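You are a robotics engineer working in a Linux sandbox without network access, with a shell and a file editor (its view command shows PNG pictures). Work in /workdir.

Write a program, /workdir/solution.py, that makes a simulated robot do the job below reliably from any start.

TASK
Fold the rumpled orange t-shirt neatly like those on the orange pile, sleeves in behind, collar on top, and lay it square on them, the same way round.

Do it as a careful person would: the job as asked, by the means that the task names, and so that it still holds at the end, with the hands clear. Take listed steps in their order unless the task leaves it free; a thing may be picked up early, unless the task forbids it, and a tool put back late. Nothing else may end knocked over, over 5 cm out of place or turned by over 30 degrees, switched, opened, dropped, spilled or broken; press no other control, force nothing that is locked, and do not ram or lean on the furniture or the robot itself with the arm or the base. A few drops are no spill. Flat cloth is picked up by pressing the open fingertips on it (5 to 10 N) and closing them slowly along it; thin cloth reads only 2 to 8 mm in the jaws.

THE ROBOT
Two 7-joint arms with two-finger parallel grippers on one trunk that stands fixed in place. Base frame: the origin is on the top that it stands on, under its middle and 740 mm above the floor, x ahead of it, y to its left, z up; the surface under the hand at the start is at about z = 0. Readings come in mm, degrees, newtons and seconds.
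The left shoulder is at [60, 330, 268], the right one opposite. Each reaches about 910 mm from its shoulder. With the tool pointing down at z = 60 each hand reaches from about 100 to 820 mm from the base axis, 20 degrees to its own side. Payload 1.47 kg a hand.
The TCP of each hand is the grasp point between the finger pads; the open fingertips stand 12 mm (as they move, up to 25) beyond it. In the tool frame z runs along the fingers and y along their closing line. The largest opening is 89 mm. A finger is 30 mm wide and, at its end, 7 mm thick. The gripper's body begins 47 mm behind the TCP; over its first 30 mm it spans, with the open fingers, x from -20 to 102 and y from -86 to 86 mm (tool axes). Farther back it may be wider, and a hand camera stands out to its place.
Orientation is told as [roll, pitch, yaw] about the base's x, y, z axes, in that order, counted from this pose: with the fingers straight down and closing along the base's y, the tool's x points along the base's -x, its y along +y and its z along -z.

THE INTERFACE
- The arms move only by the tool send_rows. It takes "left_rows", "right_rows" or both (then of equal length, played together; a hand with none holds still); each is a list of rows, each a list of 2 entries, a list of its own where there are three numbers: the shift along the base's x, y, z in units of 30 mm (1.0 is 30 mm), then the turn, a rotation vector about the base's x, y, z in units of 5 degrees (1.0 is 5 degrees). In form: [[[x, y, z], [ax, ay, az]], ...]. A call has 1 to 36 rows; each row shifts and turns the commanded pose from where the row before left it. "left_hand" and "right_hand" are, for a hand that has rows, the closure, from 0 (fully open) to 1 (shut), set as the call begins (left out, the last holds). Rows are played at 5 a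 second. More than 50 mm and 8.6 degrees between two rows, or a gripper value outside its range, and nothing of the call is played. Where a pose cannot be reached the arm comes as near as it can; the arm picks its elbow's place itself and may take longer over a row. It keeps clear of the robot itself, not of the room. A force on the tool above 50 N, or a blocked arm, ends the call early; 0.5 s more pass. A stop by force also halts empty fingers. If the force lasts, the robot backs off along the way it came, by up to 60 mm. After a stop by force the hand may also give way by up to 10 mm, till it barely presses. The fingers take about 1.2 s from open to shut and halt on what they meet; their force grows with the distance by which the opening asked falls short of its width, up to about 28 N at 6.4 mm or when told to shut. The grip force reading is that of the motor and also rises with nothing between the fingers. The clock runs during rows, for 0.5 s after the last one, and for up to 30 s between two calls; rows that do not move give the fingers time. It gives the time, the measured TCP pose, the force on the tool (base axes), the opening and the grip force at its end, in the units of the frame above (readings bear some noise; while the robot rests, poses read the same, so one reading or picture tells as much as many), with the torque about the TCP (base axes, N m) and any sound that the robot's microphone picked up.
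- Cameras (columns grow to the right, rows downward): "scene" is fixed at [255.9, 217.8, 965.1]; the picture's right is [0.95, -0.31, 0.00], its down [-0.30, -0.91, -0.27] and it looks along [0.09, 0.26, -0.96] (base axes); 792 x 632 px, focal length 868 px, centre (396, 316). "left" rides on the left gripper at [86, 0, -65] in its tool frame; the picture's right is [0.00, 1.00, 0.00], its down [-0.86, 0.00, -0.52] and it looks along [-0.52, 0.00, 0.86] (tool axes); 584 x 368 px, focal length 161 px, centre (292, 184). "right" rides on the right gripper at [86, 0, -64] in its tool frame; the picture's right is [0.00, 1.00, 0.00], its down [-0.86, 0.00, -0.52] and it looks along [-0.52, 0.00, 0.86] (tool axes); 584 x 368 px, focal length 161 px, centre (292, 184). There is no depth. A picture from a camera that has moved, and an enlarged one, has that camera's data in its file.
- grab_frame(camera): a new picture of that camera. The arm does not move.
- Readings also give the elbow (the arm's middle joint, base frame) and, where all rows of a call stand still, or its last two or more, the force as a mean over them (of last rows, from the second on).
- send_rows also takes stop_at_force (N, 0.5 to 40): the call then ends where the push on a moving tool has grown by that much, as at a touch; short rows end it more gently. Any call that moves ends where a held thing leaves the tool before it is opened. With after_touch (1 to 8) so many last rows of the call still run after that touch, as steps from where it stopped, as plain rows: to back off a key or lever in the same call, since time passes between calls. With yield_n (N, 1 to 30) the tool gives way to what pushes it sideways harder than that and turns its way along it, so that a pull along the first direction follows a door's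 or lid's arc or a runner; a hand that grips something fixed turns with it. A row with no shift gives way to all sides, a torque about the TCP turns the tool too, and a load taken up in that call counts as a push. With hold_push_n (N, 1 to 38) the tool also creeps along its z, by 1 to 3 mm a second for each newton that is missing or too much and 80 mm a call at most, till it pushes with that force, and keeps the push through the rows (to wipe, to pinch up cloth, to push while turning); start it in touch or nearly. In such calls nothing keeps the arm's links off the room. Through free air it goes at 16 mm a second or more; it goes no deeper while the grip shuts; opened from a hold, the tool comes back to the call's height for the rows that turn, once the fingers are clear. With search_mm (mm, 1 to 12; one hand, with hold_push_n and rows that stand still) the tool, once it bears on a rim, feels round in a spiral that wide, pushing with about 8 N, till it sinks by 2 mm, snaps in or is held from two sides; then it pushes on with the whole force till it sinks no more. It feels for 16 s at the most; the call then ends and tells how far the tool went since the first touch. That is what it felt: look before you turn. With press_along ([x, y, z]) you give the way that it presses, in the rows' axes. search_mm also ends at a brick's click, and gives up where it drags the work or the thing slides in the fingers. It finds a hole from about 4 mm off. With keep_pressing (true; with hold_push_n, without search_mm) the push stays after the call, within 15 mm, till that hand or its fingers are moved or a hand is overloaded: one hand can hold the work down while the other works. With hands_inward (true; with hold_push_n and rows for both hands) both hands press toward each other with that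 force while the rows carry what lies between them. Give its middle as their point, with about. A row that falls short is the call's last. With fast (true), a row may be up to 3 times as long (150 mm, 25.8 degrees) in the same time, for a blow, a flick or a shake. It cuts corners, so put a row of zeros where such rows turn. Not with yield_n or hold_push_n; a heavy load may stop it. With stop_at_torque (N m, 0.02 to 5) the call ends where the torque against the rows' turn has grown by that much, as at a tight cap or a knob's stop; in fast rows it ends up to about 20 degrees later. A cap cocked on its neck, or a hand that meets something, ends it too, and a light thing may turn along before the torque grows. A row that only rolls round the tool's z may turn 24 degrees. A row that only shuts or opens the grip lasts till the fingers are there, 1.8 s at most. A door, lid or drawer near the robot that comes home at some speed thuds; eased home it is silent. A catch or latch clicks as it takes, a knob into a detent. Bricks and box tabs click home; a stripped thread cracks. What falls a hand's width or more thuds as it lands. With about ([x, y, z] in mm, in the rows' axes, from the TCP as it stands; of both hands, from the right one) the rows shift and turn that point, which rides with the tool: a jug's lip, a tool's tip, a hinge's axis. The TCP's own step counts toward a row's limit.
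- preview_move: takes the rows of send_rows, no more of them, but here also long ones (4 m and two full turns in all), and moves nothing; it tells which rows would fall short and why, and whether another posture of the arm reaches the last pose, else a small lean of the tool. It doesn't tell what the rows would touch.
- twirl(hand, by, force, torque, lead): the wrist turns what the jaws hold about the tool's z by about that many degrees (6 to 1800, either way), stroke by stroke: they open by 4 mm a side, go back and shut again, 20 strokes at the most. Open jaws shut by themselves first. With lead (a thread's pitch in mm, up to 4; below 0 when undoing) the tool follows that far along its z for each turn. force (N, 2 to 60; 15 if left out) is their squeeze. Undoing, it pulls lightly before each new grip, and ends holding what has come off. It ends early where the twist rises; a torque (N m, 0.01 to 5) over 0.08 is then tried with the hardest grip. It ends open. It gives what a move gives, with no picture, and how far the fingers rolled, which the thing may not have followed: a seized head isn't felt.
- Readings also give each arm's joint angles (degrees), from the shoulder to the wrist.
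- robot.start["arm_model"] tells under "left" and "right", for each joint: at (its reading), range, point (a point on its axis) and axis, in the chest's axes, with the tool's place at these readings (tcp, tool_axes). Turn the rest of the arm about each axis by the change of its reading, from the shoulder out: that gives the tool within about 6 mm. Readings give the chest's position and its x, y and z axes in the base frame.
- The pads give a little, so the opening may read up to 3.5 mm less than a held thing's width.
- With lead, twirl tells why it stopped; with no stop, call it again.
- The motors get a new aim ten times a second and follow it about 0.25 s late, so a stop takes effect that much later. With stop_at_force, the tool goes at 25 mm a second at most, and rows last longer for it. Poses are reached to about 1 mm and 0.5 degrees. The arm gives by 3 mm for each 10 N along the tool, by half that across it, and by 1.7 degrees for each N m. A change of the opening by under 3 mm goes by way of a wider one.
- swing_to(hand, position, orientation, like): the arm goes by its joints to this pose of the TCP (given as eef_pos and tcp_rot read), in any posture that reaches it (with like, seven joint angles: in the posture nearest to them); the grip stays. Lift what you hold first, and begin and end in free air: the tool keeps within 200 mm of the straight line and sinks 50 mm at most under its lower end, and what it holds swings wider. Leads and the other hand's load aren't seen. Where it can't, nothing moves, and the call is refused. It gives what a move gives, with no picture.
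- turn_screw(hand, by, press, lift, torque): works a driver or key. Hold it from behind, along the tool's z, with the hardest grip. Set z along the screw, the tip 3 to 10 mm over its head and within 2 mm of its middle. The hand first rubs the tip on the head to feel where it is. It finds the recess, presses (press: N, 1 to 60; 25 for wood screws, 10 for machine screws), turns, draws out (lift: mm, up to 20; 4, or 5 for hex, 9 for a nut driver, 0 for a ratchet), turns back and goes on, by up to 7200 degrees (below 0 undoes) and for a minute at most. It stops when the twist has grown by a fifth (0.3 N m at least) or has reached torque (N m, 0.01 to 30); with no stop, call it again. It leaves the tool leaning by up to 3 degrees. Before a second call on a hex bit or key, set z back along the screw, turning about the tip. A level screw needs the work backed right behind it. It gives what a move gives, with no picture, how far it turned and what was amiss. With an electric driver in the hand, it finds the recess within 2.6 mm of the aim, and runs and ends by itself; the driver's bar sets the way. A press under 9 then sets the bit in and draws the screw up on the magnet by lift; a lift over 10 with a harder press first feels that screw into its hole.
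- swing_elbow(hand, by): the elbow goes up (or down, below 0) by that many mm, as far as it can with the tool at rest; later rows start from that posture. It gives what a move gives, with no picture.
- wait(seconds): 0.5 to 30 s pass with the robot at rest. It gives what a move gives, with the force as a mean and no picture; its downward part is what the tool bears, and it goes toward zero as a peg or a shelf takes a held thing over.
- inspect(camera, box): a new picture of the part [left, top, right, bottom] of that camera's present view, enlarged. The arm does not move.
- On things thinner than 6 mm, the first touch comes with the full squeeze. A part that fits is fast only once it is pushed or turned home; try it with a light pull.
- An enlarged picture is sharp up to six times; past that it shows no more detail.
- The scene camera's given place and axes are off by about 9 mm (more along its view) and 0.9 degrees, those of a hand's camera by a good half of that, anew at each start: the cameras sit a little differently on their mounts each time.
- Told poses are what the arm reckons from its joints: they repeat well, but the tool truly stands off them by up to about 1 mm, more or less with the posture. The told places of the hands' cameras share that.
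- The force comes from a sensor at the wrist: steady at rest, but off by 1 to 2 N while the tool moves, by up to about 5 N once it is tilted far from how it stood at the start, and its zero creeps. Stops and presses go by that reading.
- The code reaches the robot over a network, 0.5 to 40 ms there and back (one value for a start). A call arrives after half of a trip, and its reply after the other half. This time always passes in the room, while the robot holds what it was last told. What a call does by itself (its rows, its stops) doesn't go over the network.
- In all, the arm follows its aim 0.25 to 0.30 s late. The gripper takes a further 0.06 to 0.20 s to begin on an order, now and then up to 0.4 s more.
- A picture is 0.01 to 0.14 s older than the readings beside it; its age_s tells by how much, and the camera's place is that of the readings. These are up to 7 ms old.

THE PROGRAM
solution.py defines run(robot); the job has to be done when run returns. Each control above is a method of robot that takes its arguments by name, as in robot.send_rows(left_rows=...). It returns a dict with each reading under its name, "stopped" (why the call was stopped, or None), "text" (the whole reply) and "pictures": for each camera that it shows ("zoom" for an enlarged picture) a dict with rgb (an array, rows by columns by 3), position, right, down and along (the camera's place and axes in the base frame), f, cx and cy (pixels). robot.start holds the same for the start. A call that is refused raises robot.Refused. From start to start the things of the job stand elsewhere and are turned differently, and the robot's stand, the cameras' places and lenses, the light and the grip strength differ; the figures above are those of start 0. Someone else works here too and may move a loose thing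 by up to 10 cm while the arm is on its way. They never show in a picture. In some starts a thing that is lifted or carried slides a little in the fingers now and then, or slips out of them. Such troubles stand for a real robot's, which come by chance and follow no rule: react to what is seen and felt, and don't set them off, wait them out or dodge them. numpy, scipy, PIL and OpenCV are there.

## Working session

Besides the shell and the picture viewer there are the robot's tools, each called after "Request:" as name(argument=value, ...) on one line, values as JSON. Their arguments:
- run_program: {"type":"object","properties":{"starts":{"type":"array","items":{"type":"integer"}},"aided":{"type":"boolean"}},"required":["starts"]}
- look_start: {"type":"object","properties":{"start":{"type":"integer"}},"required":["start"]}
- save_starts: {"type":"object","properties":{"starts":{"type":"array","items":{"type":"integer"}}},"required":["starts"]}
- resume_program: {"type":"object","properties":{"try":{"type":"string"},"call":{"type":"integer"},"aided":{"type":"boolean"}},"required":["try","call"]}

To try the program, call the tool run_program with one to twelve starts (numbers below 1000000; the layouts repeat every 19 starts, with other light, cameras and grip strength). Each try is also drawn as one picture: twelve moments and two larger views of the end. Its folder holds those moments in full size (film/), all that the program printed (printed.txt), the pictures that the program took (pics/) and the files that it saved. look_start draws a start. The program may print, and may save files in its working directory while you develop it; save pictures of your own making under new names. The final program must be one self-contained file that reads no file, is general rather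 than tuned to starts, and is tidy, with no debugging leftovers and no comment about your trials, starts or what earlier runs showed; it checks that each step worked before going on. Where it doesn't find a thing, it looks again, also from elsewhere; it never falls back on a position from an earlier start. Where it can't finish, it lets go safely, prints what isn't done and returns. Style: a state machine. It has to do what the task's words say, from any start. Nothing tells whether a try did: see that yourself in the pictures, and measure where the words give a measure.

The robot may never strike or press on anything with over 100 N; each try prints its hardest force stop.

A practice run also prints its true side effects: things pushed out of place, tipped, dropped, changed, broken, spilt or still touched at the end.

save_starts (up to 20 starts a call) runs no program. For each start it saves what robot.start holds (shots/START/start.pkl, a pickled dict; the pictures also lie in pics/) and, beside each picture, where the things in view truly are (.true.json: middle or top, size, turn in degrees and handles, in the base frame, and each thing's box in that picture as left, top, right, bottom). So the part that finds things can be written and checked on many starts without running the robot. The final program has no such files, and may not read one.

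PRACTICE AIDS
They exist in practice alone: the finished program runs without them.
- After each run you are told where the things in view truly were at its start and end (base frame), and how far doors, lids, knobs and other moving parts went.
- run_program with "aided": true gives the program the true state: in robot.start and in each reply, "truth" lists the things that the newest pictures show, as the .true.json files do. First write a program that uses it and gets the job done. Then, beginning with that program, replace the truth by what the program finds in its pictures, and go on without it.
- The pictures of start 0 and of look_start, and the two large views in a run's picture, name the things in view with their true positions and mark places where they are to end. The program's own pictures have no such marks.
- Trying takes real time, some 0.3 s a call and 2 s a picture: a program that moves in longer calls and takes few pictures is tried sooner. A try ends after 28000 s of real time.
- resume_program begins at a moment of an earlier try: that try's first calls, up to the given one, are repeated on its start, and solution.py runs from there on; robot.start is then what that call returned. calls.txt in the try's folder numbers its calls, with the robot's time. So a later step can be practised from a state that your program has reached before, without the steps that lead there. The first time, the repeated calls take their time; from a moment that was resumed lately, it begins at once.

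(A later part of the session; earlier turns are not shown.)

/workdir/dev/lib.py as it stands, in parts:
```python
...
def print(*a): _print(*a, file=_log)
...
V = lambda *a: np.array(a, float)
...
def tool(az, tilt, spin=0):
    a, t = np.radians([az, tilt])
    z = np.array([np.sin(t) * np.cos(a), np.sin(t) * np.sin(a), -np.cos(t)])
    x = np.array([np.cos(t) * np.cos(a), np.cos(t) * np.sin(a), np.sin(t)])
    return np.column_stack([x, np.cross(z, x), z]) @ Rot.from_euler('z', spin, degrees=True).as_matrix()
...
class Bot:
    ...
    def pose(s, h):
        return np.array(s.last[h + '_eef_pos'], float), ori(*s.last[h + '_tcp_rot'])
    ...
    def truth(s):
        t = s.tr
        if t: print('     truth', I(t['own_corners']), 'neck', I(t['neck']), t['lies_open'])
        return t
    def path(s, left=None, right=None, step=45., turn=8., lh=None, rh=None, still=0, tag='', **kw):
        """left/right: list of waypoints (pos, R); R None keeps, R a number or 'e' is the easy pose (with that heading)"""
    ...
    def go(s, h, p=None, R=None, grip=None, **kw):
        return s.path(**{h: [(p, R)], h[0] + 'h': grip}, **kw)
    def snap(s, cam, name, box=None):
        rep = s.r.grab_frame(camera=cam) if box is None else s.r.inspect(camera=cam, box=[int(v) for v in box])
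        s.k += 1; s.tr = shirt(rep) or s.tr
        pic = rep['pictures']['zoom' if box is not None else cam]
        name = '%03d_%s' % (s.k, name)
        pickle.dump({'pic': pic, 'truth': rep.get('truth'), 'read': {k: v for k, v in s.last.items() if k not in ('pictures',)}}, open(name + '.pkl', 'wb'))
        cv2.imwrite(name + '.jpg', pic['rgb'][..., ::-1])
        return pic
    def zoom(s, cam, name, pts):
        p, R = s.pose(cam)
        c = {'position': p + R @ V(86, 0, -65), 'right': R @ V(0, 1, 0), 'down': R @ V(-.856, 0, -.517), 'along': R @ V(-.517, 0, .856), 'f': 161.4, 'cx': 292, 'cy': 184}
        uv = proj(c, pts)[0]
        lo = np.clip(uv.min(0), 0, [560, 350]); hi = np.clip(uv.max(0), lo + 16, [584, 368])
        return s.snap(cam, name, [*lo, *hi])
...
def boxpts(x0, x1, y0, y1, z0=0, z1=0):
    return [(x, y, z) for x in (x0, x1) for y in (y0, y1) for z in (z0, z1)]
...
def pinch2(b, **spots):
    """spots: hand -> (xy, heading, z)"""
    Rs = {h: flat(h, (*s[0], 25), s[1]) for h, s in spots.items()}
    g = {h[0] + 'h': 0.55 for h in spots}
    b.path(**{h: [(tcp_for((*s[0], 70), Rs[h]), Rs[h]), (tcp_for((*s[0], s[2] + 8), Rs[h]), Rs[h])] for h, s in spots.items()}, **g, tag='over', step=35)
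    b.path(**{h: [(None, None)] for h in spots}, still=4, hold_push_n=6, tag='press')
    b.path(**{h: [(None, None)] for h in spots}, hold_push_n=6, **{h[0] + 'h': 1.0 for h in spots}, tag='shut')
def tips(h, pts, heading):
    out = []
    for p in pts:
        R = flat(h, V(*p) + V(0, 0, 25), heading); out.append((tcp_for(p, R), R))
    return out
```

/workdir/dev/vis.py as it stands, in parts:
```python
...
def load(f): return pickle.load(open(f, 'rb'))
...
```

View /workdir/pics/b.jpg

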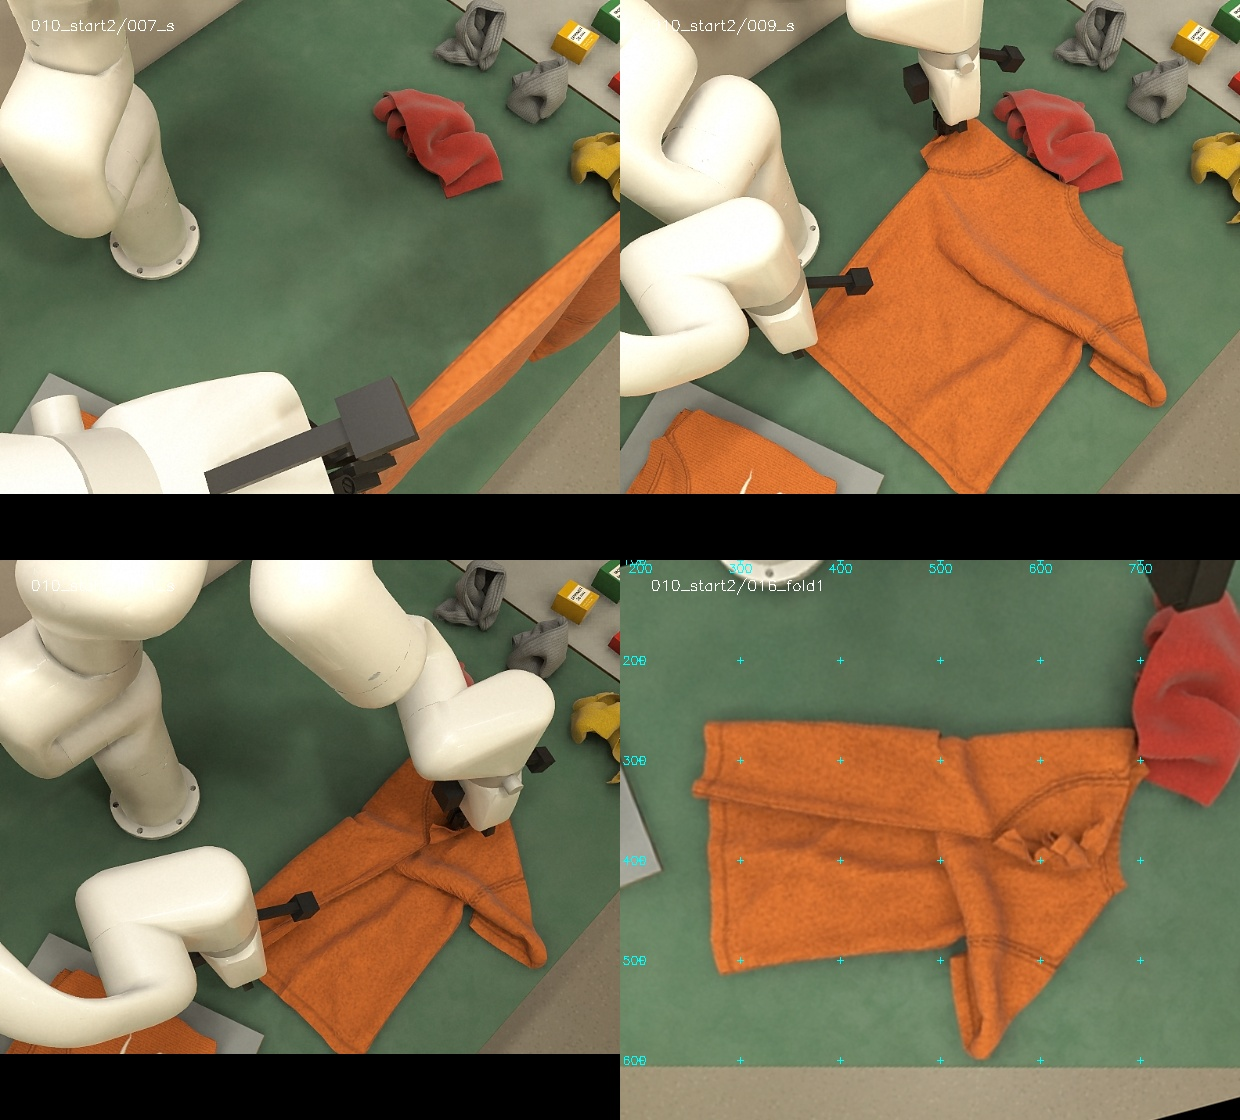

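```bash
cd /workdir; ls; ls runs dev; cat dev/lib.py; cat dev/e6.py; cat dev/show.py dev/vis.py
```

```text
dev
pics
runs
shots
solution.py
start0
dev:
e1.py
e2.py
e3.py
e4.py
e5.py
e6.py
kin.py
lib.py
show.py
vis.py

runs:
002_start17
003_start0
004_start0
004_start1
005_start0
005_start1
006_start0
006_start1
006_start2
006_start3
007_start0
007_start1
007_start2
008_start2
009_start2
010_start2
import math, time, pickle, os
import numpy as np, cv2
from scipy.spatial.transform import Rotation as Rot

_log = open('log.txt', 'a', buffering=1)
_print = print
def print(*a): _print(*a, file=_log)
R0 = np.diag([-1.0, 1.0, -1.0])
SH = {'left': np.array([60., 330, 268]), 'right': np.array([60., -330, 268])}
V = lambda *a: np.array(a, float)
def ori(roll=0, pitch=0, yaw=0):
    return Rot.from_euler('xyz', [roll, pitch, yaw], degrees=True).as_matrix() @ R0
def rpy(R):
    return Rot.from_matrix(R @ R0).as_euler('xyz', degrees=True)
def tool(az, tilt, spin=0):
    a, t = np.radians([az, tilt])
    z = np.array([np.sin(t) * np.cos(a), np.sin(t) * np.sin(a), -np.cos(t)])
    x = np.array([np.cos(t) * np.cos(a), np.cos(t) * np.sin(a), np.sin(t)])
    return np.column_stack([x, np.cross(z, x), z]) @ Rot.from_euler('z', spin, degrees=True).as_matrix()
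def azim(h, p):
    return math.degrees(math.atan2(p[1] - SH[h][1], p[0] - SH[h][0]))
def lean(h, p, dmax=605):
    r = np.hypot(*(np.array(p[:2]) - SH[h][:2]))
    t = np.radians(np.arange(-40, 111.))
    wr = r - 247 * np.sin(t) - 76 * np.cos(t); wz = p[2] - 268 + 247 * np.cos(t) - 76 * np.sin(t)
    d = np.hypot(wr, wz)
    up = np.degrees(np.arctan2(wr, wz) - np.arccos(np.clip((297.7 ** 2 + d * d - 351.2 ** 2) / (2 * 297.7 * d), -1, 1)))
    cost = np.abs(np.degrees(t)) + 3 * np.maximum(0, d - dmax) + 10 * np.maximum(0, -22 - up) + 3 * np.maximum(0, 190 - d)
    return float(np.degrees(t[np.argmin(cost)]))
def easy(h, p, heading=None):
    a = azim(h, p)
    return tool(a, lean(h, p), 0 if heading is None else a - heading)
def start_no():
    return int(os.getcwd().rsplit('start', 1)[1].split('_')[0])
def shirt(rep):
    for t in rep.get('truth') or []:
        if t.get('name') == 'orange t-shirt': return t
I = lambda a: np.round(a).astype(int).tolist()

class Bot:
    def __init__(s, robot):
        s.r = robot; s.last = robot.start; s.t0 = time.time(); s.tr = shirt(robot.start); s.k = 0
    def pose(s, h):
        return np.array(s.last[h + '_eef_pos'], float), ori(*s.last[h + '_tcp_rot'])
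    def took(s, rep, tag='', hands=('left', 'right')):
        s.last = {**s.last, **rep}; l = s.last; s.k += 1
        s.tr = shirt(rep) or s.tr
        line = '#%d %.0fr %.1fs %s' % (s.k, time.time() - s.t0, l['clock'], tag)
        for h in hands:
            line += ' | %s %s F%s w%.1f ex%d' % (h[0].upper(), I(l[h + '_eef_pos']), l[h + '_contact_force'], l[h + '_gripper_width'], l[h + '_elbow'][0])
        print(line)
        for t in rep['text'].split('\n'):
            if ': [' not in t and not any(k in t for k in ('clock', 'gripper_width', 'finger_force', 'truth', 'so far')): print('     !', t[:200])
        return rep
    def truth(s):
        t = s.tr
        if t: print('     truth', I(t['own_corners']), 'neck', I(t['neck']), t['lies_open'])
        return t
    def path(s, left=None, right=None, step=45., turn=8., lh=None, rh=None, still=0, tag='', **kw):
        """left/right: list of waypoints (pos, R); R None keeps, R a number or 'e' is the easy pose (with that heading)"""
        ways = {h: w for h, w in (('left', left), ('right', right)) if w is not None}
        cur = {h: s.pose(h) for h in ways}
        rows = {h: [] for h in ways}
        for k in range(len(next(iter(ways.values())))):
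            d = {}
            for h, w in ways.items():
                p, R = w[k]
                p = cur[h][0] if p is None else np.array(p, float)
                if R is None: R = cur[h][1]
                elif isinstance(R, str): R = easy(h, p)
                elif np.isscalar(R): R = easy(h, p, R)
                d[h] = (p - cur[h][0], Rot.from_matrix(R @ cur[h][1].T).as_rotvec(degrees=True))
                cur[h] = (p, R)
            n = max(1, *[math.ceil(max(np.linalg.norm(a) / step, np.linalg.norm(b) / turn)) for a, b in d.values()])
            for h in ways:
                rows[h] += [[(d[h][0] / n / 30).tolist(), (d[h][1] / n / 5).tolist()]] * n
        for h in ways: rows[h] += [[[0, 0, 0], [0, 0, 0]]] * still
        N = len(next(iter(rows.values())))
        for i in range(0, N, 36):
            a = {h + '_rows': rows[h][i:i + 36] for h in ways}
            if lh is not None: a['left_hand'] = lh
            if rh is not None: a['right_hand'] = rh
            rep = s.took(s.r.send_rows(**a, **kw), tag, list(ways))
            if rep['stopped']:
                if 'blocked' in rep['stopped']: raise RuntimeError(rep['stopped'])
                break
        return rep
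    def go(s, h, p=None, R=None, grip=None, **kw):
        return s.path(**{h: [(p, R)], h[0] + 'h': grip}, **kw)
    def snap(s, cam, name, box=None):
        rep = s.r.grab_frame(camera=cam) if box is None else s.r.inspect(camera=cam, box=[int(v) for v in box])
        s.k += 1; s.tr = shirt(rep) or s.tr
        pic = rep['pictures']['zoom' if box is not None else cam]
        name = '%03d_%s' % (s.k, name)
        pickle.dump({'pic': pic, 'truth': rep.get('truth'), 'read': {k: v for k, v in s.last.items() if k not in ('pictures',)}}, open(name + '.pkl', 'wb'))
        cv2.imwrite(name + '.jpg', pic['rgb'][..., ::-1])
        return pic
    def zoom(s, cam, name, pts):
        p, R = s.pose(cam)
        c = {'position': p + R @ V(86, 0, -65), 'right': R @ V(0, 1, 0), 'down': R @ V(-.856, 0, -.517), 'along': R @ V(-.517, 0, .856), 'f': 161.4, 'cx': 292, 'cy': 184}
        uv = proj(c, pts)[0]
        lo = np.clip(uv.min(0), 0, [560, 350]); hi = np.clip(uv.max(0), lo + 16, [584, 368])
        return s.snap(cam, name, [*lo, *hi])
    def ready(s):
        s.path(left=[((450, 480, 380), tool(110, 0)), ((450, 480, 400), tool(25, 0))], right=[((450, 0, 380), tool(110, 0)), ((450, -50, 400), tool(40, 0))], tag='ready')
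    def pinch(s, h, xy, R, z=0, opening=50, push=7):
        s.go(h, (xy[0], xy[1], z + 50), R, grip=1 - opening / 89, tag='over')
        s.go(h, (xy[0], xy[1], z), stop_at_force=3, tag='touch')
        s.go(h, grip=1.0, hold_push_n=push, tag='shut')
def proj(pic, P):
    d = np.asarray(P, float) - pic['position']
    z = d @ pic['along']
    return np.stack([pic['cx'] + pic['f'] * (d @ pic['right']) / z, pic['cy'] + pic['f'] * (d @ pic['down']) / z], -1), z
def boxpts(x0, x1, y0, y1, z0=0, z1=0):
    return [(x, y, z) for x in (x0, x1) for y in (y0, y1) for z in (z0, z1)]
def flat(h, p, heading, dmax=610):
    best = None
    for t in range(-30, 66, 2):
        R = tool(heading, t); z = R[:, 2]
        k = np.array(p, float) - 247 * z - SH[h]
        n = k - z * (k @ z); w = k - 76 * n / np.linalg.norm(n); d = np.linalg.norm(w)
        up = np.degrees(np.arctan2(np.hypot(*w[:2]), w[2]) - np.arccos(np.clip((297.7 ** 2 + d * d - 351.2 ** 2) / (2 * 297.7 * d), -1, 1)))
        c = abs(t) + 3 * max(0, d - dmax) + 10 * max(0, -22 - up) + max(0, 190 - d)
        if best is None or c < best[0]: best = (c, R)
    return best[1]
def tipz(R, opening=40):
    return 23 * -R[2, 2] + 12 * abs(R[2, 0])
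def tcp_for(tip, R):
    """TCP position that puts the lowest fingertip edge at tip"""
    low = 23 * R[:, 2] - 12 * R[:, 0] * np.clip(R[2, 0] * 6, -1, 1)
    return np.array(tip, float) - low
def pinch2(b, **spots):
    """spots: hand -> (xy, heading, z)"""
    Rs = {h: flat(h, (*s[0], 25), s[1]) for h, s in spots.items()}
    g = {h[0] + 'h': 0.55 for h in spots}
    b.path(**{h: [(tcp_for((*s[0], 70), Rs[h]), Rs[h]), (tcp_for((*s[0], s[2] + 8), Rs[h]), Rs[h])] for h, s in spots.items()}, **g, tag='over', step=35)
    b.path(**{h: [(None, None)] for h in spots}, still=4, hold_push_n=6, tag='press')
    b.path(**{h: [(None, None)] for h in spots}, hold_push_n=6, **{h[0] + 'h': 1.0 for h in spots}, tag='shut')
def tips(h, pts, heading):
    out = []
    for p in pts:
        R = flat(h, V(*p) + V(0, 0, 25), heading); out.append((tcp_for(p, R), R))
    return out
def top(b, name):
    b.go('left', (440, 480, 590), tool(15, 22), tag='look', grip=0)
    b.zoom('left', name, boxpts(100, 640, 200, 780))
    return b.truth()
def run(robot):
    b = Bot(robot)
    b.path(left=[((330, 540, 250), tool(60, 0))], right=[((400, 200, 200), tool(65, 15))])
    pinch2(b, left=((195, 522), 70, 0), right=((370, 255), 75, 0))
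    b.truth()
    b.path(left=tips('left', [(330, 545, 220), (500, 560, 540)], 50), right=tips('right', [(400, 250, 170), (500, 250, 460)], 65), tag='raise')
    b.truth()
    b.path(left=[(b.pose('left')[0] + V(0, 40, 0), None)], stop_at_force=2, tag='stretch')
    b.truth(); b.snap('scene', 's')
    yr = 260; yl = yr + b.pose('left')[0][1] - b.pose('right')[0][1] - 10
    b.path(left=tips('left', [(610, yl, 520), (570, yl, 470)], 40) + tips('left', [(250, yl, 170), (120, yl, 60)], 70), right=tips('right', [(580, yr, 430), (560, yr, 380), (270, yr, 90), (200, yr, 25)], 65), tag='lay', step=35)
    b.truth(); b.snap('scene', 's')
    b.path(left=tips('left', [(190, yl, 105), (300, yl, 90), (385, yl, 15)], 70), right=tips('right', [(230, yr, 50), (275, yr, 45), (315, yr, 12)], 70), tag='fold', step=25)
    b.truth(); b.snap('scene', 's')
    b.path(left=[(None, None)], right=[(None, None)], lh=0.7, rh=0.7)
    b.path(left=[(b.pose('left')[0] + V(0, 0, 90), None)], right=[(b.pose('right')[0] + V(0, -30, 90), None)])
    b.go('right', (450, 50, 250), 'e')
    top(b, 'fold1')
import sys, glob
from vis import *
ims = []
for a in sys.argv[2:]:
    run, pat = a.split(':')
    for f in sorted(glob.glob('/workdir/runs/%s/*%s.pkl' % (run, pat))):
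        raw = pat.endswith('_s') or pat.endswith('raw')
        p = load(f)['pic']
        im = cv2.resize(p['rgb'][..., ::-1], (620, int(620 * p['rgb'].shape[0] / p['rgb'].shape[1]))) if raw else ortho(p, 100, 660, 180, 800, res=1.)
        cv2.putText(im, f.split('runs/')[1][:-4], (30, 30), 0, .5, (255, 255, 255), 1)
        ims.append(im)
sheet(ims, min(int(sys.argv[1]), len(ims)), '/workdir/pics/b.jpg')
import numpy as np, cv2, pickle
def proj(pic, P):
    d = np.asarray(P, float) - pic['position']
    z = d @ pic['along']
    return np.stack([pic['cx'] + pic['f'] * (d @ pic['right']) / z, pic['cy'] + pic['f'] * (d @ pic['down']) / z], -1), z
def ortho(pic, x0, x1, y0, y1, z=0, res=1.0, grid=True):
    # rows = x (down = +x), cols = y (right = +y)
    xs = np.arange(x0, x1, res); ys = np.arange(y0, y1, res)
    X, Y = np.meshgrid(xs, ys, indexing='ij')
    uv, d = proj(pic, np.stack([X, Y, np.full_like(X, z)], -1))
    uv[d < 10] = -10
    im = cv2.remap(pic['rgb'], uv[..., 0].astype('f4') - .5, uv[..., 1].astype('f4') - .5, cv2.INTER_CUBIC)[..., ::-1].copy()
    if grid:
        for x in range(int(np.ceil(x0 / 100)) * 100, int(x1), 100):
            for y in range(int(np.ceil(y0 / 100)) * 100, int(y1), 100):
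                cv2.drawMarker(im, (int((y - y0) / res), int((x - x0) / res)), (255, 255, 0), cv2.MARKER_CROSS, 6, 1)
            cv2.putText(im, str(x), (2, int((x - x0) / res) + 4), 0, .4, (255, 255, 0), 1)
        for y in range(int(np.ceil(y0 / 100)) * 100, int(y1), 100):
            cv2.putText(im, str(y), (int((y - y0) / res) - 12, 12), 0, .4, (255, 255, 0), 1)
    return im
def load(f): return pickle.load(open(f, 'rb'))
def sheet(ims, cols, path):
    h = max(i.shape[0] for i in ims); w = max(i.shape[1] for i in ims)
    ims = [cv2.copyMakeBorder(i, 0, h - i.shape[0], 0, w - i.shape[1], 0) for i in ims]
    while len(ims) % cols: ims.append(ims[0] * 0)
    cv2.imwrite(path, np.vstack([np.hstack(ims[j:j + cols]) for j in range(0, len(ims), cols)]))
```

View /workdir/start0/pics/000_scene.png

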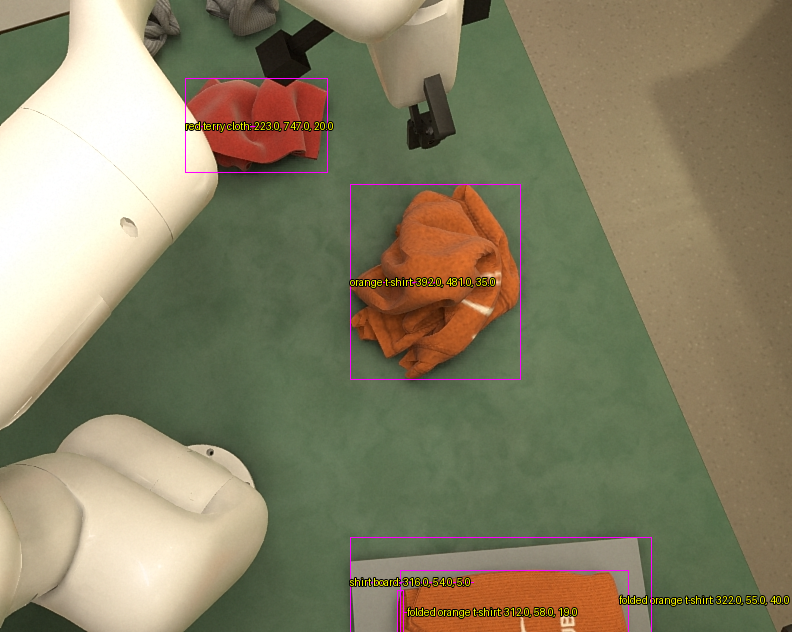

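View /workdir/pics/b.jpg

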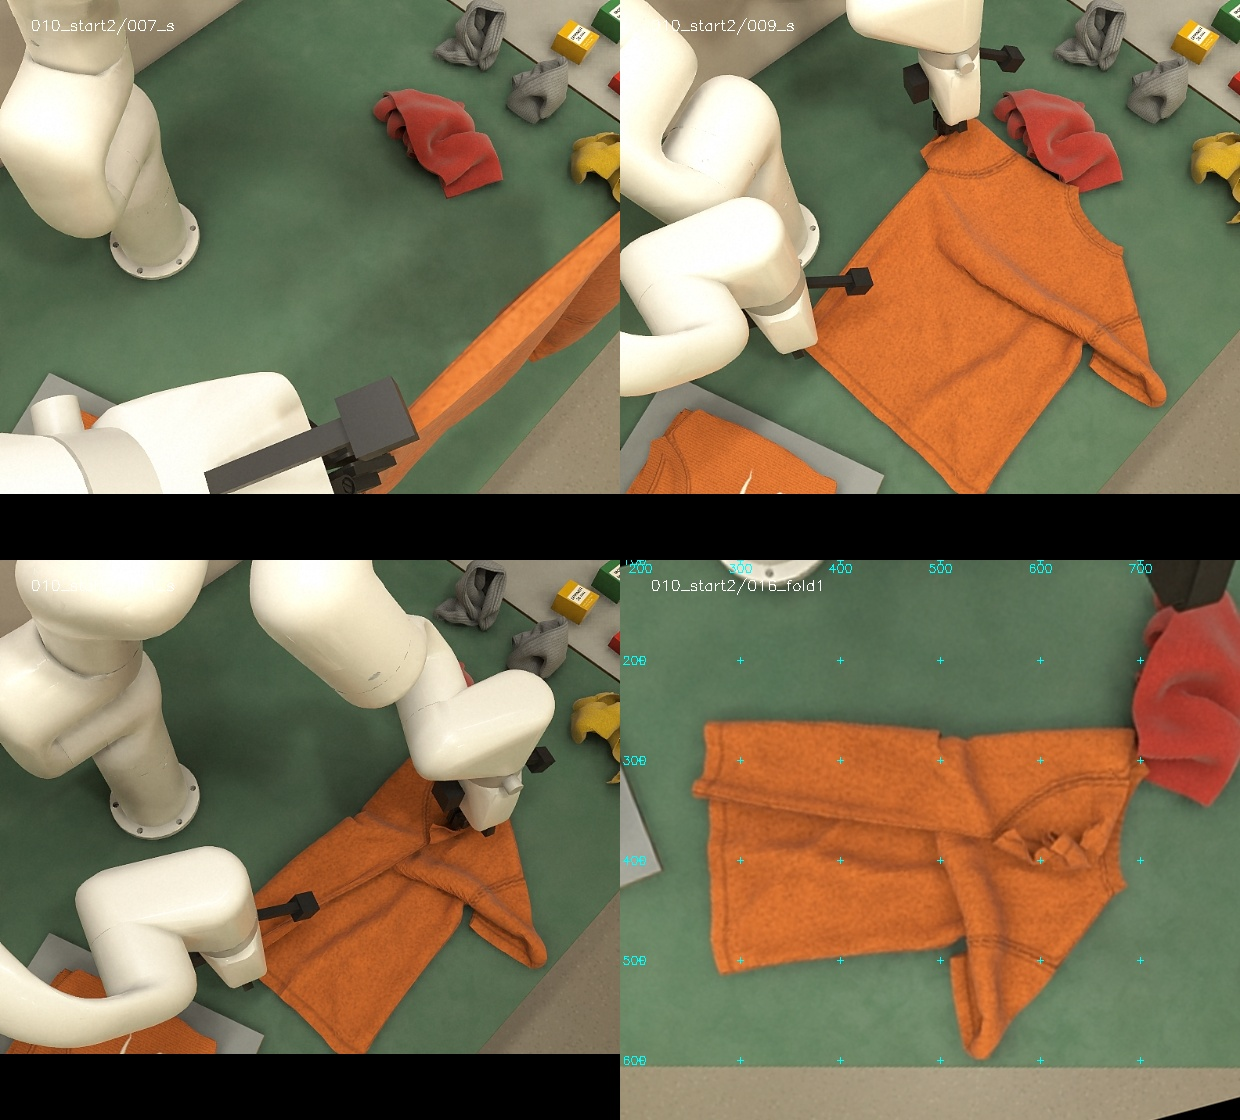

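```bash
cd /workdir; tail -5 runs/010_start2/calls.txt | cut -c1-200; cat runs/010_start2/log.txt | tail -22 | cut -c1-220; python3 -c "
import pickle,json
d=pickle.load(open('runs/010_start2/016_fold1.pkl','rb'))
for t in d['truth']: print(json.dumps(t)[:900])
"; cat dev/kin.py | head -60
```

```text
53 132.0 s send_rows
54 133.9 s send_rows
55 135.7 s send_rows
56 138.5 s send_rows
57 138.5 s inspect
#1 1r 104.4s  | L [330, 540, 251] F[0.4, 0.0, 0.3] w88.3 ex0 | R [401, 200, 201] F[0.8, 0.4, 0.2] w43.9 ex161
#2 4r 106.7s over | L [192, 515, 32] F[0.5, 0.0, 0.5] w39.6 ex33 | R [370, 255, 30] F[0.3, 0.2, -0.3] w39.6 ex205
#3 11r 108.2s press | L [193, 515, 27] F[0.2, -0.6, 6.1] w40.0 ex38 | R [371, 257, 26] F[-0.3, -1.1, 6.1] w40.0 ex204
#4 36r 113.8s shut | L [193, 516, 28] F[2.0, 0.2, 5.5] w4.4 ex38 | R [371, 257, 27] F[0.0, -0.5, 6.1] w3.9 ex205
     truth [[550, 259, 25], [366, 237, 5], [194, 520, 8], [618, 618, -81]] neck [411, 681, 2] 0.77
#5 54r 118.1s raise | L [501, 561, 564] F[0.3, -0.3, -0.2] w4.4 ex114 | R [495, 241, 479] F[1.2, 0.8, 1.7] w3.7 ex169
     truth [[509, 238, 139], [496, 241, 450], [509, 572, 548], [547, 590, 60]] neck [480, 660, 325] 0.11
#6 61r 120.3s stretch | L [500, 601, 563] F[0.3, -1.4, -0.5] w4.4 ex129
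     truth [[518, 269, 140], [495, 243, 449], [508, 612, 548], [547, 557, 67]] neck [528, 685, 316] 0.11
#8 88r 126.6s lay | L [120, 609, 83] F[0.7, -1.4, 0.5] w4.4 ex-81 | R [201, 260, 49] F[-0.1, 1.4, 0.4] w3.7 ex136
     truth [[509, 281, 4], [192, 243, 26], [123, 617, 63], [587, 538, 14]] neck [356, 674, 2] 0.79
#10 105r 130.0s fold | L [384, 610, 38] F[-0.8, -2.2, 1.3] w4.4 ex185 | R [315, 260, 36] F[0.2, 1.8, 1.6] w3.7 ex181
     truth [[510, 281, 3], [308, 242, 13], [387, 618, 18], [589, 537, 14]] neck [363, 678, 2] 0.54
#12 115r 132.0s  | L [384, 610, 38] F[0.1, -0.1, 0.4] w26.5 ex185 | R [315, 260, 36] F[0.3, -0.1, -0.2] w26.9 ex181
#13 121r 133.9s  | L [386, 610, 129] F[0.4, 0.3, 0.5] w26.5 ex103 | R [315, 230, 126] F[0.2, 0.0, -0.3] w26.9 ex166
#14 122r 135.7s  | R [449, 50, 250] F[0.2, -0.1, -0.3] w26.9 ex149
#15 123r 138.5s look | L [440, 480, 591] F[0.3, -0.3, 0.2] w88.8 ex27
     truth [[510, 281, 3], [332, 258, 18], [383, 615, 28], [590, 537, 13]] neck [363, 678, 2] 0.55
{"name": "orange t-shirt", "centre": [380.0, 495.0, 9.0], "corners": [[591.0, 545.0, 10.0], [271.0, 690.0, 2.0], [262.0, 272.0, 13.0], [510.0, 281.0, 3.0]], "top_z": 41.0, "own_corners": [[510.0, 281.0, 3.0], [332.0, 258.0, 18.0], [383.0, 615.0, 28.0], [590.0, 537.0, 13.0]], "lies_open": 0.55, "neck": [363.0, 678.0, 2.0]}
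{"name": "folded orange t-shirt", "centre": [315.0, 50.0, 40.0], "size": [215.0, 244.0, 21.0], "yaw": 113.0, "tilt": 0, "foot_top_z": [30.0, 50.0]}
{"name": "folded orange t-shirt", "centre": [307.0, 40.0, 19.0], "size": [215.0, 244.0, 21.0], "yaw": 110.0, "tilt": 0, "foot_top_z": [7.0, 31.0]}
{"name": "shirt board", "centre": [311.0, 45.0, 5.0], "size": [260.0, 310.0, 9.0], "yaw": 112.0, "tilt": 0, "foot_top_z": [0.0, 9.0]}
import numpy as np, pickle
from scipy.spatial.transform import Rotation as Rot
from lib import ori, rpy
class Arm:
    def __init__(s, m, chest):
        s.at = np.array(m['at']); s.ax = np.array(m['axis']); s.ax /= np.linalg.norm(s.ax, axis=1)[:, None]
        s.pt = np.array(m['point']) + chest; s.tcp = np.array(m['tcp']) + chest
        s.R = Rot.from_matrix(np.array(m['tool_axes']).T).as_matrix(); s.rng = np.array(m['range'])
        s.K = [np.array([[0, -a[2], a[1]], [a[2], 0, -a[0]], [-a[1], a[0], 0]]) for a in s.ax]
    def fk(s, q):
        R = np.eye(3); t = np.zeros(3); A = []; P = []
        for i, th in enumerate(np.radians(np.asarray(q) - s.at)):
            A.append(R @ s.ax[i]); P.append(R @ s.pt[i] + t)
            Ri = np.eye(3) + np.sin(th) * s.K[i] + (1 - np.cos(th)) * s.K[i] @ s.K[i]
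            t = R @ (s.pt[i] - Ri @ s.pt[i]) + t; R = R @ Ri
        return R @ s.tcp + t, R @ s.R, np.array(A), np.array(P)
    def ik(s, p, R, q, it=80, margin=4):
        q = np.array(q, float); mid = s.rng.mean(1); half = (s.rng[:, 1] - s.rng[:, 0]) / 2
        for k in range(it):
            pp, RR, A, P = s.fk(q)
            e = np.r_[(p - pp) / 300, Rot.from_matrix(R @ RR.T).as_rotvec()]
            if np.abs(e).max() < 1e-3 and k > 5: break
            J = np.vstack([np.cross(A, pp - P).T / 300, A.T])
            Ji = J.T @ np.linalg.inv(J @ J.T + 1e-3 * np.eye(6))
            u = (q - mid) / half
            dq = Ji @ e + (np.eye(7) - Ji @ J) @ (-0.1 * u ** 5) * (k < it - 10)
            dq *= min(1, 0.3 / np.abs(dq).max())
            q = np.clip(q + np.degrees(dq), s.rng[:, 0] + margin, s.rng[:, 1] - margin)
        pp, RR, A, P = s.fk(q)
        return q, np.linalg.norm(p - pp), np.degrees(np.linalg.norm(Rot.from_matrix(R @ RR.T).as_rotvec())), P
st = pickle.load(open('/workdir/shots/0/start.pkl', 'rb'))
ARM = {h: Arm(st['arm_model'][h], np.array([0, 0, 268.])) for h in ('left', 'right')}
def aim(z, x):
    z = np.array(z, float); z /= np.linalg.norm(z); x = np.array(x, float); x -= z * (x @ z); x /= np.linalg.norm(x)
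    return np.column_stack([x, np.cross(z, x), z])
```

```bash
cd /workdir/dev; cat >> lib.py <<'EOF'
def top(b, name, box=(100, 640, 200, 780)):
    b.go('left', (440, 480, 590), tool(15, 22), tag='look')
    b.zoom('left', name, boxpts(*box))
    return b.truth()
def shift(b, tag='', step=30, lh=None, rh=None, **d):
    w = {}
    for h, ds in d.items():
        p = b.pose(h)[0]; w[h] = []
        for v in ds:
            p = p + V(*v); w[h].append((p, None))
    return b.path(**w, tag=tag, step=step, lh=lh, rh=rh)
EOF
cat > e7.py <<'EOF'
def run(robot):
    b = Bot(robot)
    b.path(left=[((330, 620, 250), tool(70, 0))], right=[((300, 200, 200), tool(75, 5))])
    pinch2(b, left=((277, 668), 85, 0), right=((272, 288), 85, 0))
    b.truth()
    b.path(left=tips('left', [(350, 660, 200), (500, 640, 480)], 75), right=tips('right', [(350, 280, 200), (500, 255, 470)], 70), tag='raise')
    b.truth()
    b.path(left=[(b.pose('left')[0] + V(0, 50, 0), None)], stop_at_force=2.5, tag='stretch')
    b.truth(); b.snap('scene', 's')
    yr = 265; yl = yr + b.pose('left')[0][1] - b.pose('right')[0][1] - 3
    b.path(left=tips('left', [(590, yl, 470), (570, yl, 400), (300, yl, 90), (240, yl, 12)], 75), right=tips('right', [(580, yr, 440), (570, yr, 390), (300, yr, 90), (240, yr, 12)], 70), tag='lay', step=35)
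    b.truth(); b.snap('scene', 's')
    b.path(left=[(None, None)], right=[(None, None)], lh=0.7, rh=0.7)
    shift(b, left=[(-25, 0, 0), (0, 0, 90)], right=[(-25, 0, 0), (0, -20, 90)])
    b.go('right', (400, 50, 250), 'e')
    top(b, 'lay')
EOF
cat lib.py e7.py > ../solution.py
```

```text
(no output)
```

Request:
resume_program(try="010_start2", call=57, aided=true)

```text
start 2: the program ran to its end; ended at 168 s after 14 calls; force stops 0; side effects: none; picture: runs/011_start2/film.png
truly, at the start (base frame, mm): orange t-shirt middle [392.0, 481.0, 35.0], its own corners (two of the hem, then the upper outer ends) [[397.0, 562.0, 2.0], [415.0, 486.0, 1.0], [294.0, 464.0, 1.0], [465.0, 542.0, 3.0]], the middle of its top edge [339.0, 390.0, 2.0], 17% lying open; folded orange t-shirt middle [315.0, 50.0, 40.0], turned 113.0 degrees; folded orange t-shirt middle [307.0, 40.0, 19.0], turned 110.0 degrees; shirt board middle [311.0, 45.0, 5.0], turned 112.0 degrees
truly, at the end (base frame, mm): orange t-shirt middle [316.0, 513.0, 8.0], its own corners (two of the hem, then the upper outer ends) [[436.0, 258.0, 2.0], [282.0, 272.0, 18.0], [342.0, 639.0, 13.0], [533.0, 630.0, 6.0]], the middle of its top edge [285.0, 716.0, 27.0], 64% lying open; folded orange t-shirt middle [315.0, 50.0, 40.0], turned 113.0 degrees; folded orange t-shirt middle [307.0, 40.0, 19.0], turned 110.0 degrees; shirt board middle [311.0, 45.0, 5.0], turned 112.0 degrees
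```

```bash
cd /workdir/dev; cat ../runs/011_start2/log.txt | cut -c1-220; python3 show.py 2 011_start2:_s 011_start2:lay
```

```text
#1 2r 140.9s  | L [330, 620, 249] F[0.1, 0.2, 0.6] w88.8 ex-12 | R [300, 200, 200] F[0.7, -0.3, 0.2] w26.9 ex140
#2 7r 142.8s over | L [277, 668, 31] F[0.2, 0.2, 1.1] w40.5 ex172 | R [272, 288, 31] F[0.1, -0.1, 0.3] w39.6 ex172
#3 22r 144.4s press | L [277, 668, 28] F[0.1, -0.2, 5.2] w40.5 ex174 | R [274, 289, 28] F[0.7, -1.7, 5.7] w40.0 ex171
#4 40r 145.9s shut | L [278, 669, 29] F[1.1, 0.8, 5.2] w5.3 ex174 | R [274, 290, 29] F[1.2, 0.1, 6.0] w4.4 ex171
     truth [[508, 280, 8], [316, 261, 16], [370, 617, 28], [586, 542, 12]] neck [353, 680, 2] 0.56
#5 79r 149.9s raise | L [499, 643, 503] F[0.4, 0.0, 0.4] w5.3 ex173 | R [495, 245, 489] F[1.4, 0.6, 2.4] w3.9 ex175
     truth [[499, 214, 256], [522, 258, 430], [539, 602, 358], [519, 580, 133]] neck [505, 674, 406] 0.2
#6 99r 152.8s stretch | L [499, 689, 503] F[0.2, -2.7, 0.1] w5.3 ex199
     ! stopped in row 2 (left hand): the force on the tool changed by as much as was asked; the commanded pose now lies on the row's line, as far along as the tool got
     truth [[495, 240, 247], [528, 257, 430], [535, 623, 374], [523, 601, 140]] neck [510, 713, 405] 0.15
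#8 141r 157.6s lay | L [241, 706, 38] F[2.6, -2.8, 6.1] w5.3 ex163 | R [241, 264, 36] F[0.3, 1.7, 1.6] w3.9 ex153
     truth [[440, 254, 2], [288, 260, 17], [352, 632, 14], [541, 611, 5]] neck [303, 713, 28] 0.61
#10 169r 160.2s  | L [241, 706, 38] F[0.9, -0.3, 2.8] w26.0 ex163 | R [241, 263, 36] F[0.6, 0.1, -0.2] w26.0 ex154
#11 185r 162.6s  | L [217, 705, 125] F[0.3, -0.2, 0.3] w26.0 ex47 | R [215, 243, 126] F[0.4, 0.0, 0.0] w26.0 ex133
#12 186r 164.8s  | R [400, 50, 250] F[0.2, -0.1, 0.0] w26.0 ex119
#13 189r 168.1s look | L [440, 480, 588] F[0.4, 0.2, 0.4] w26.0 ex27
     truth [[436, 258, 2], [282, 272, 18], [342, 639, 13], [533, 630, 6]] neck [285, 716, 27] 0.64
```

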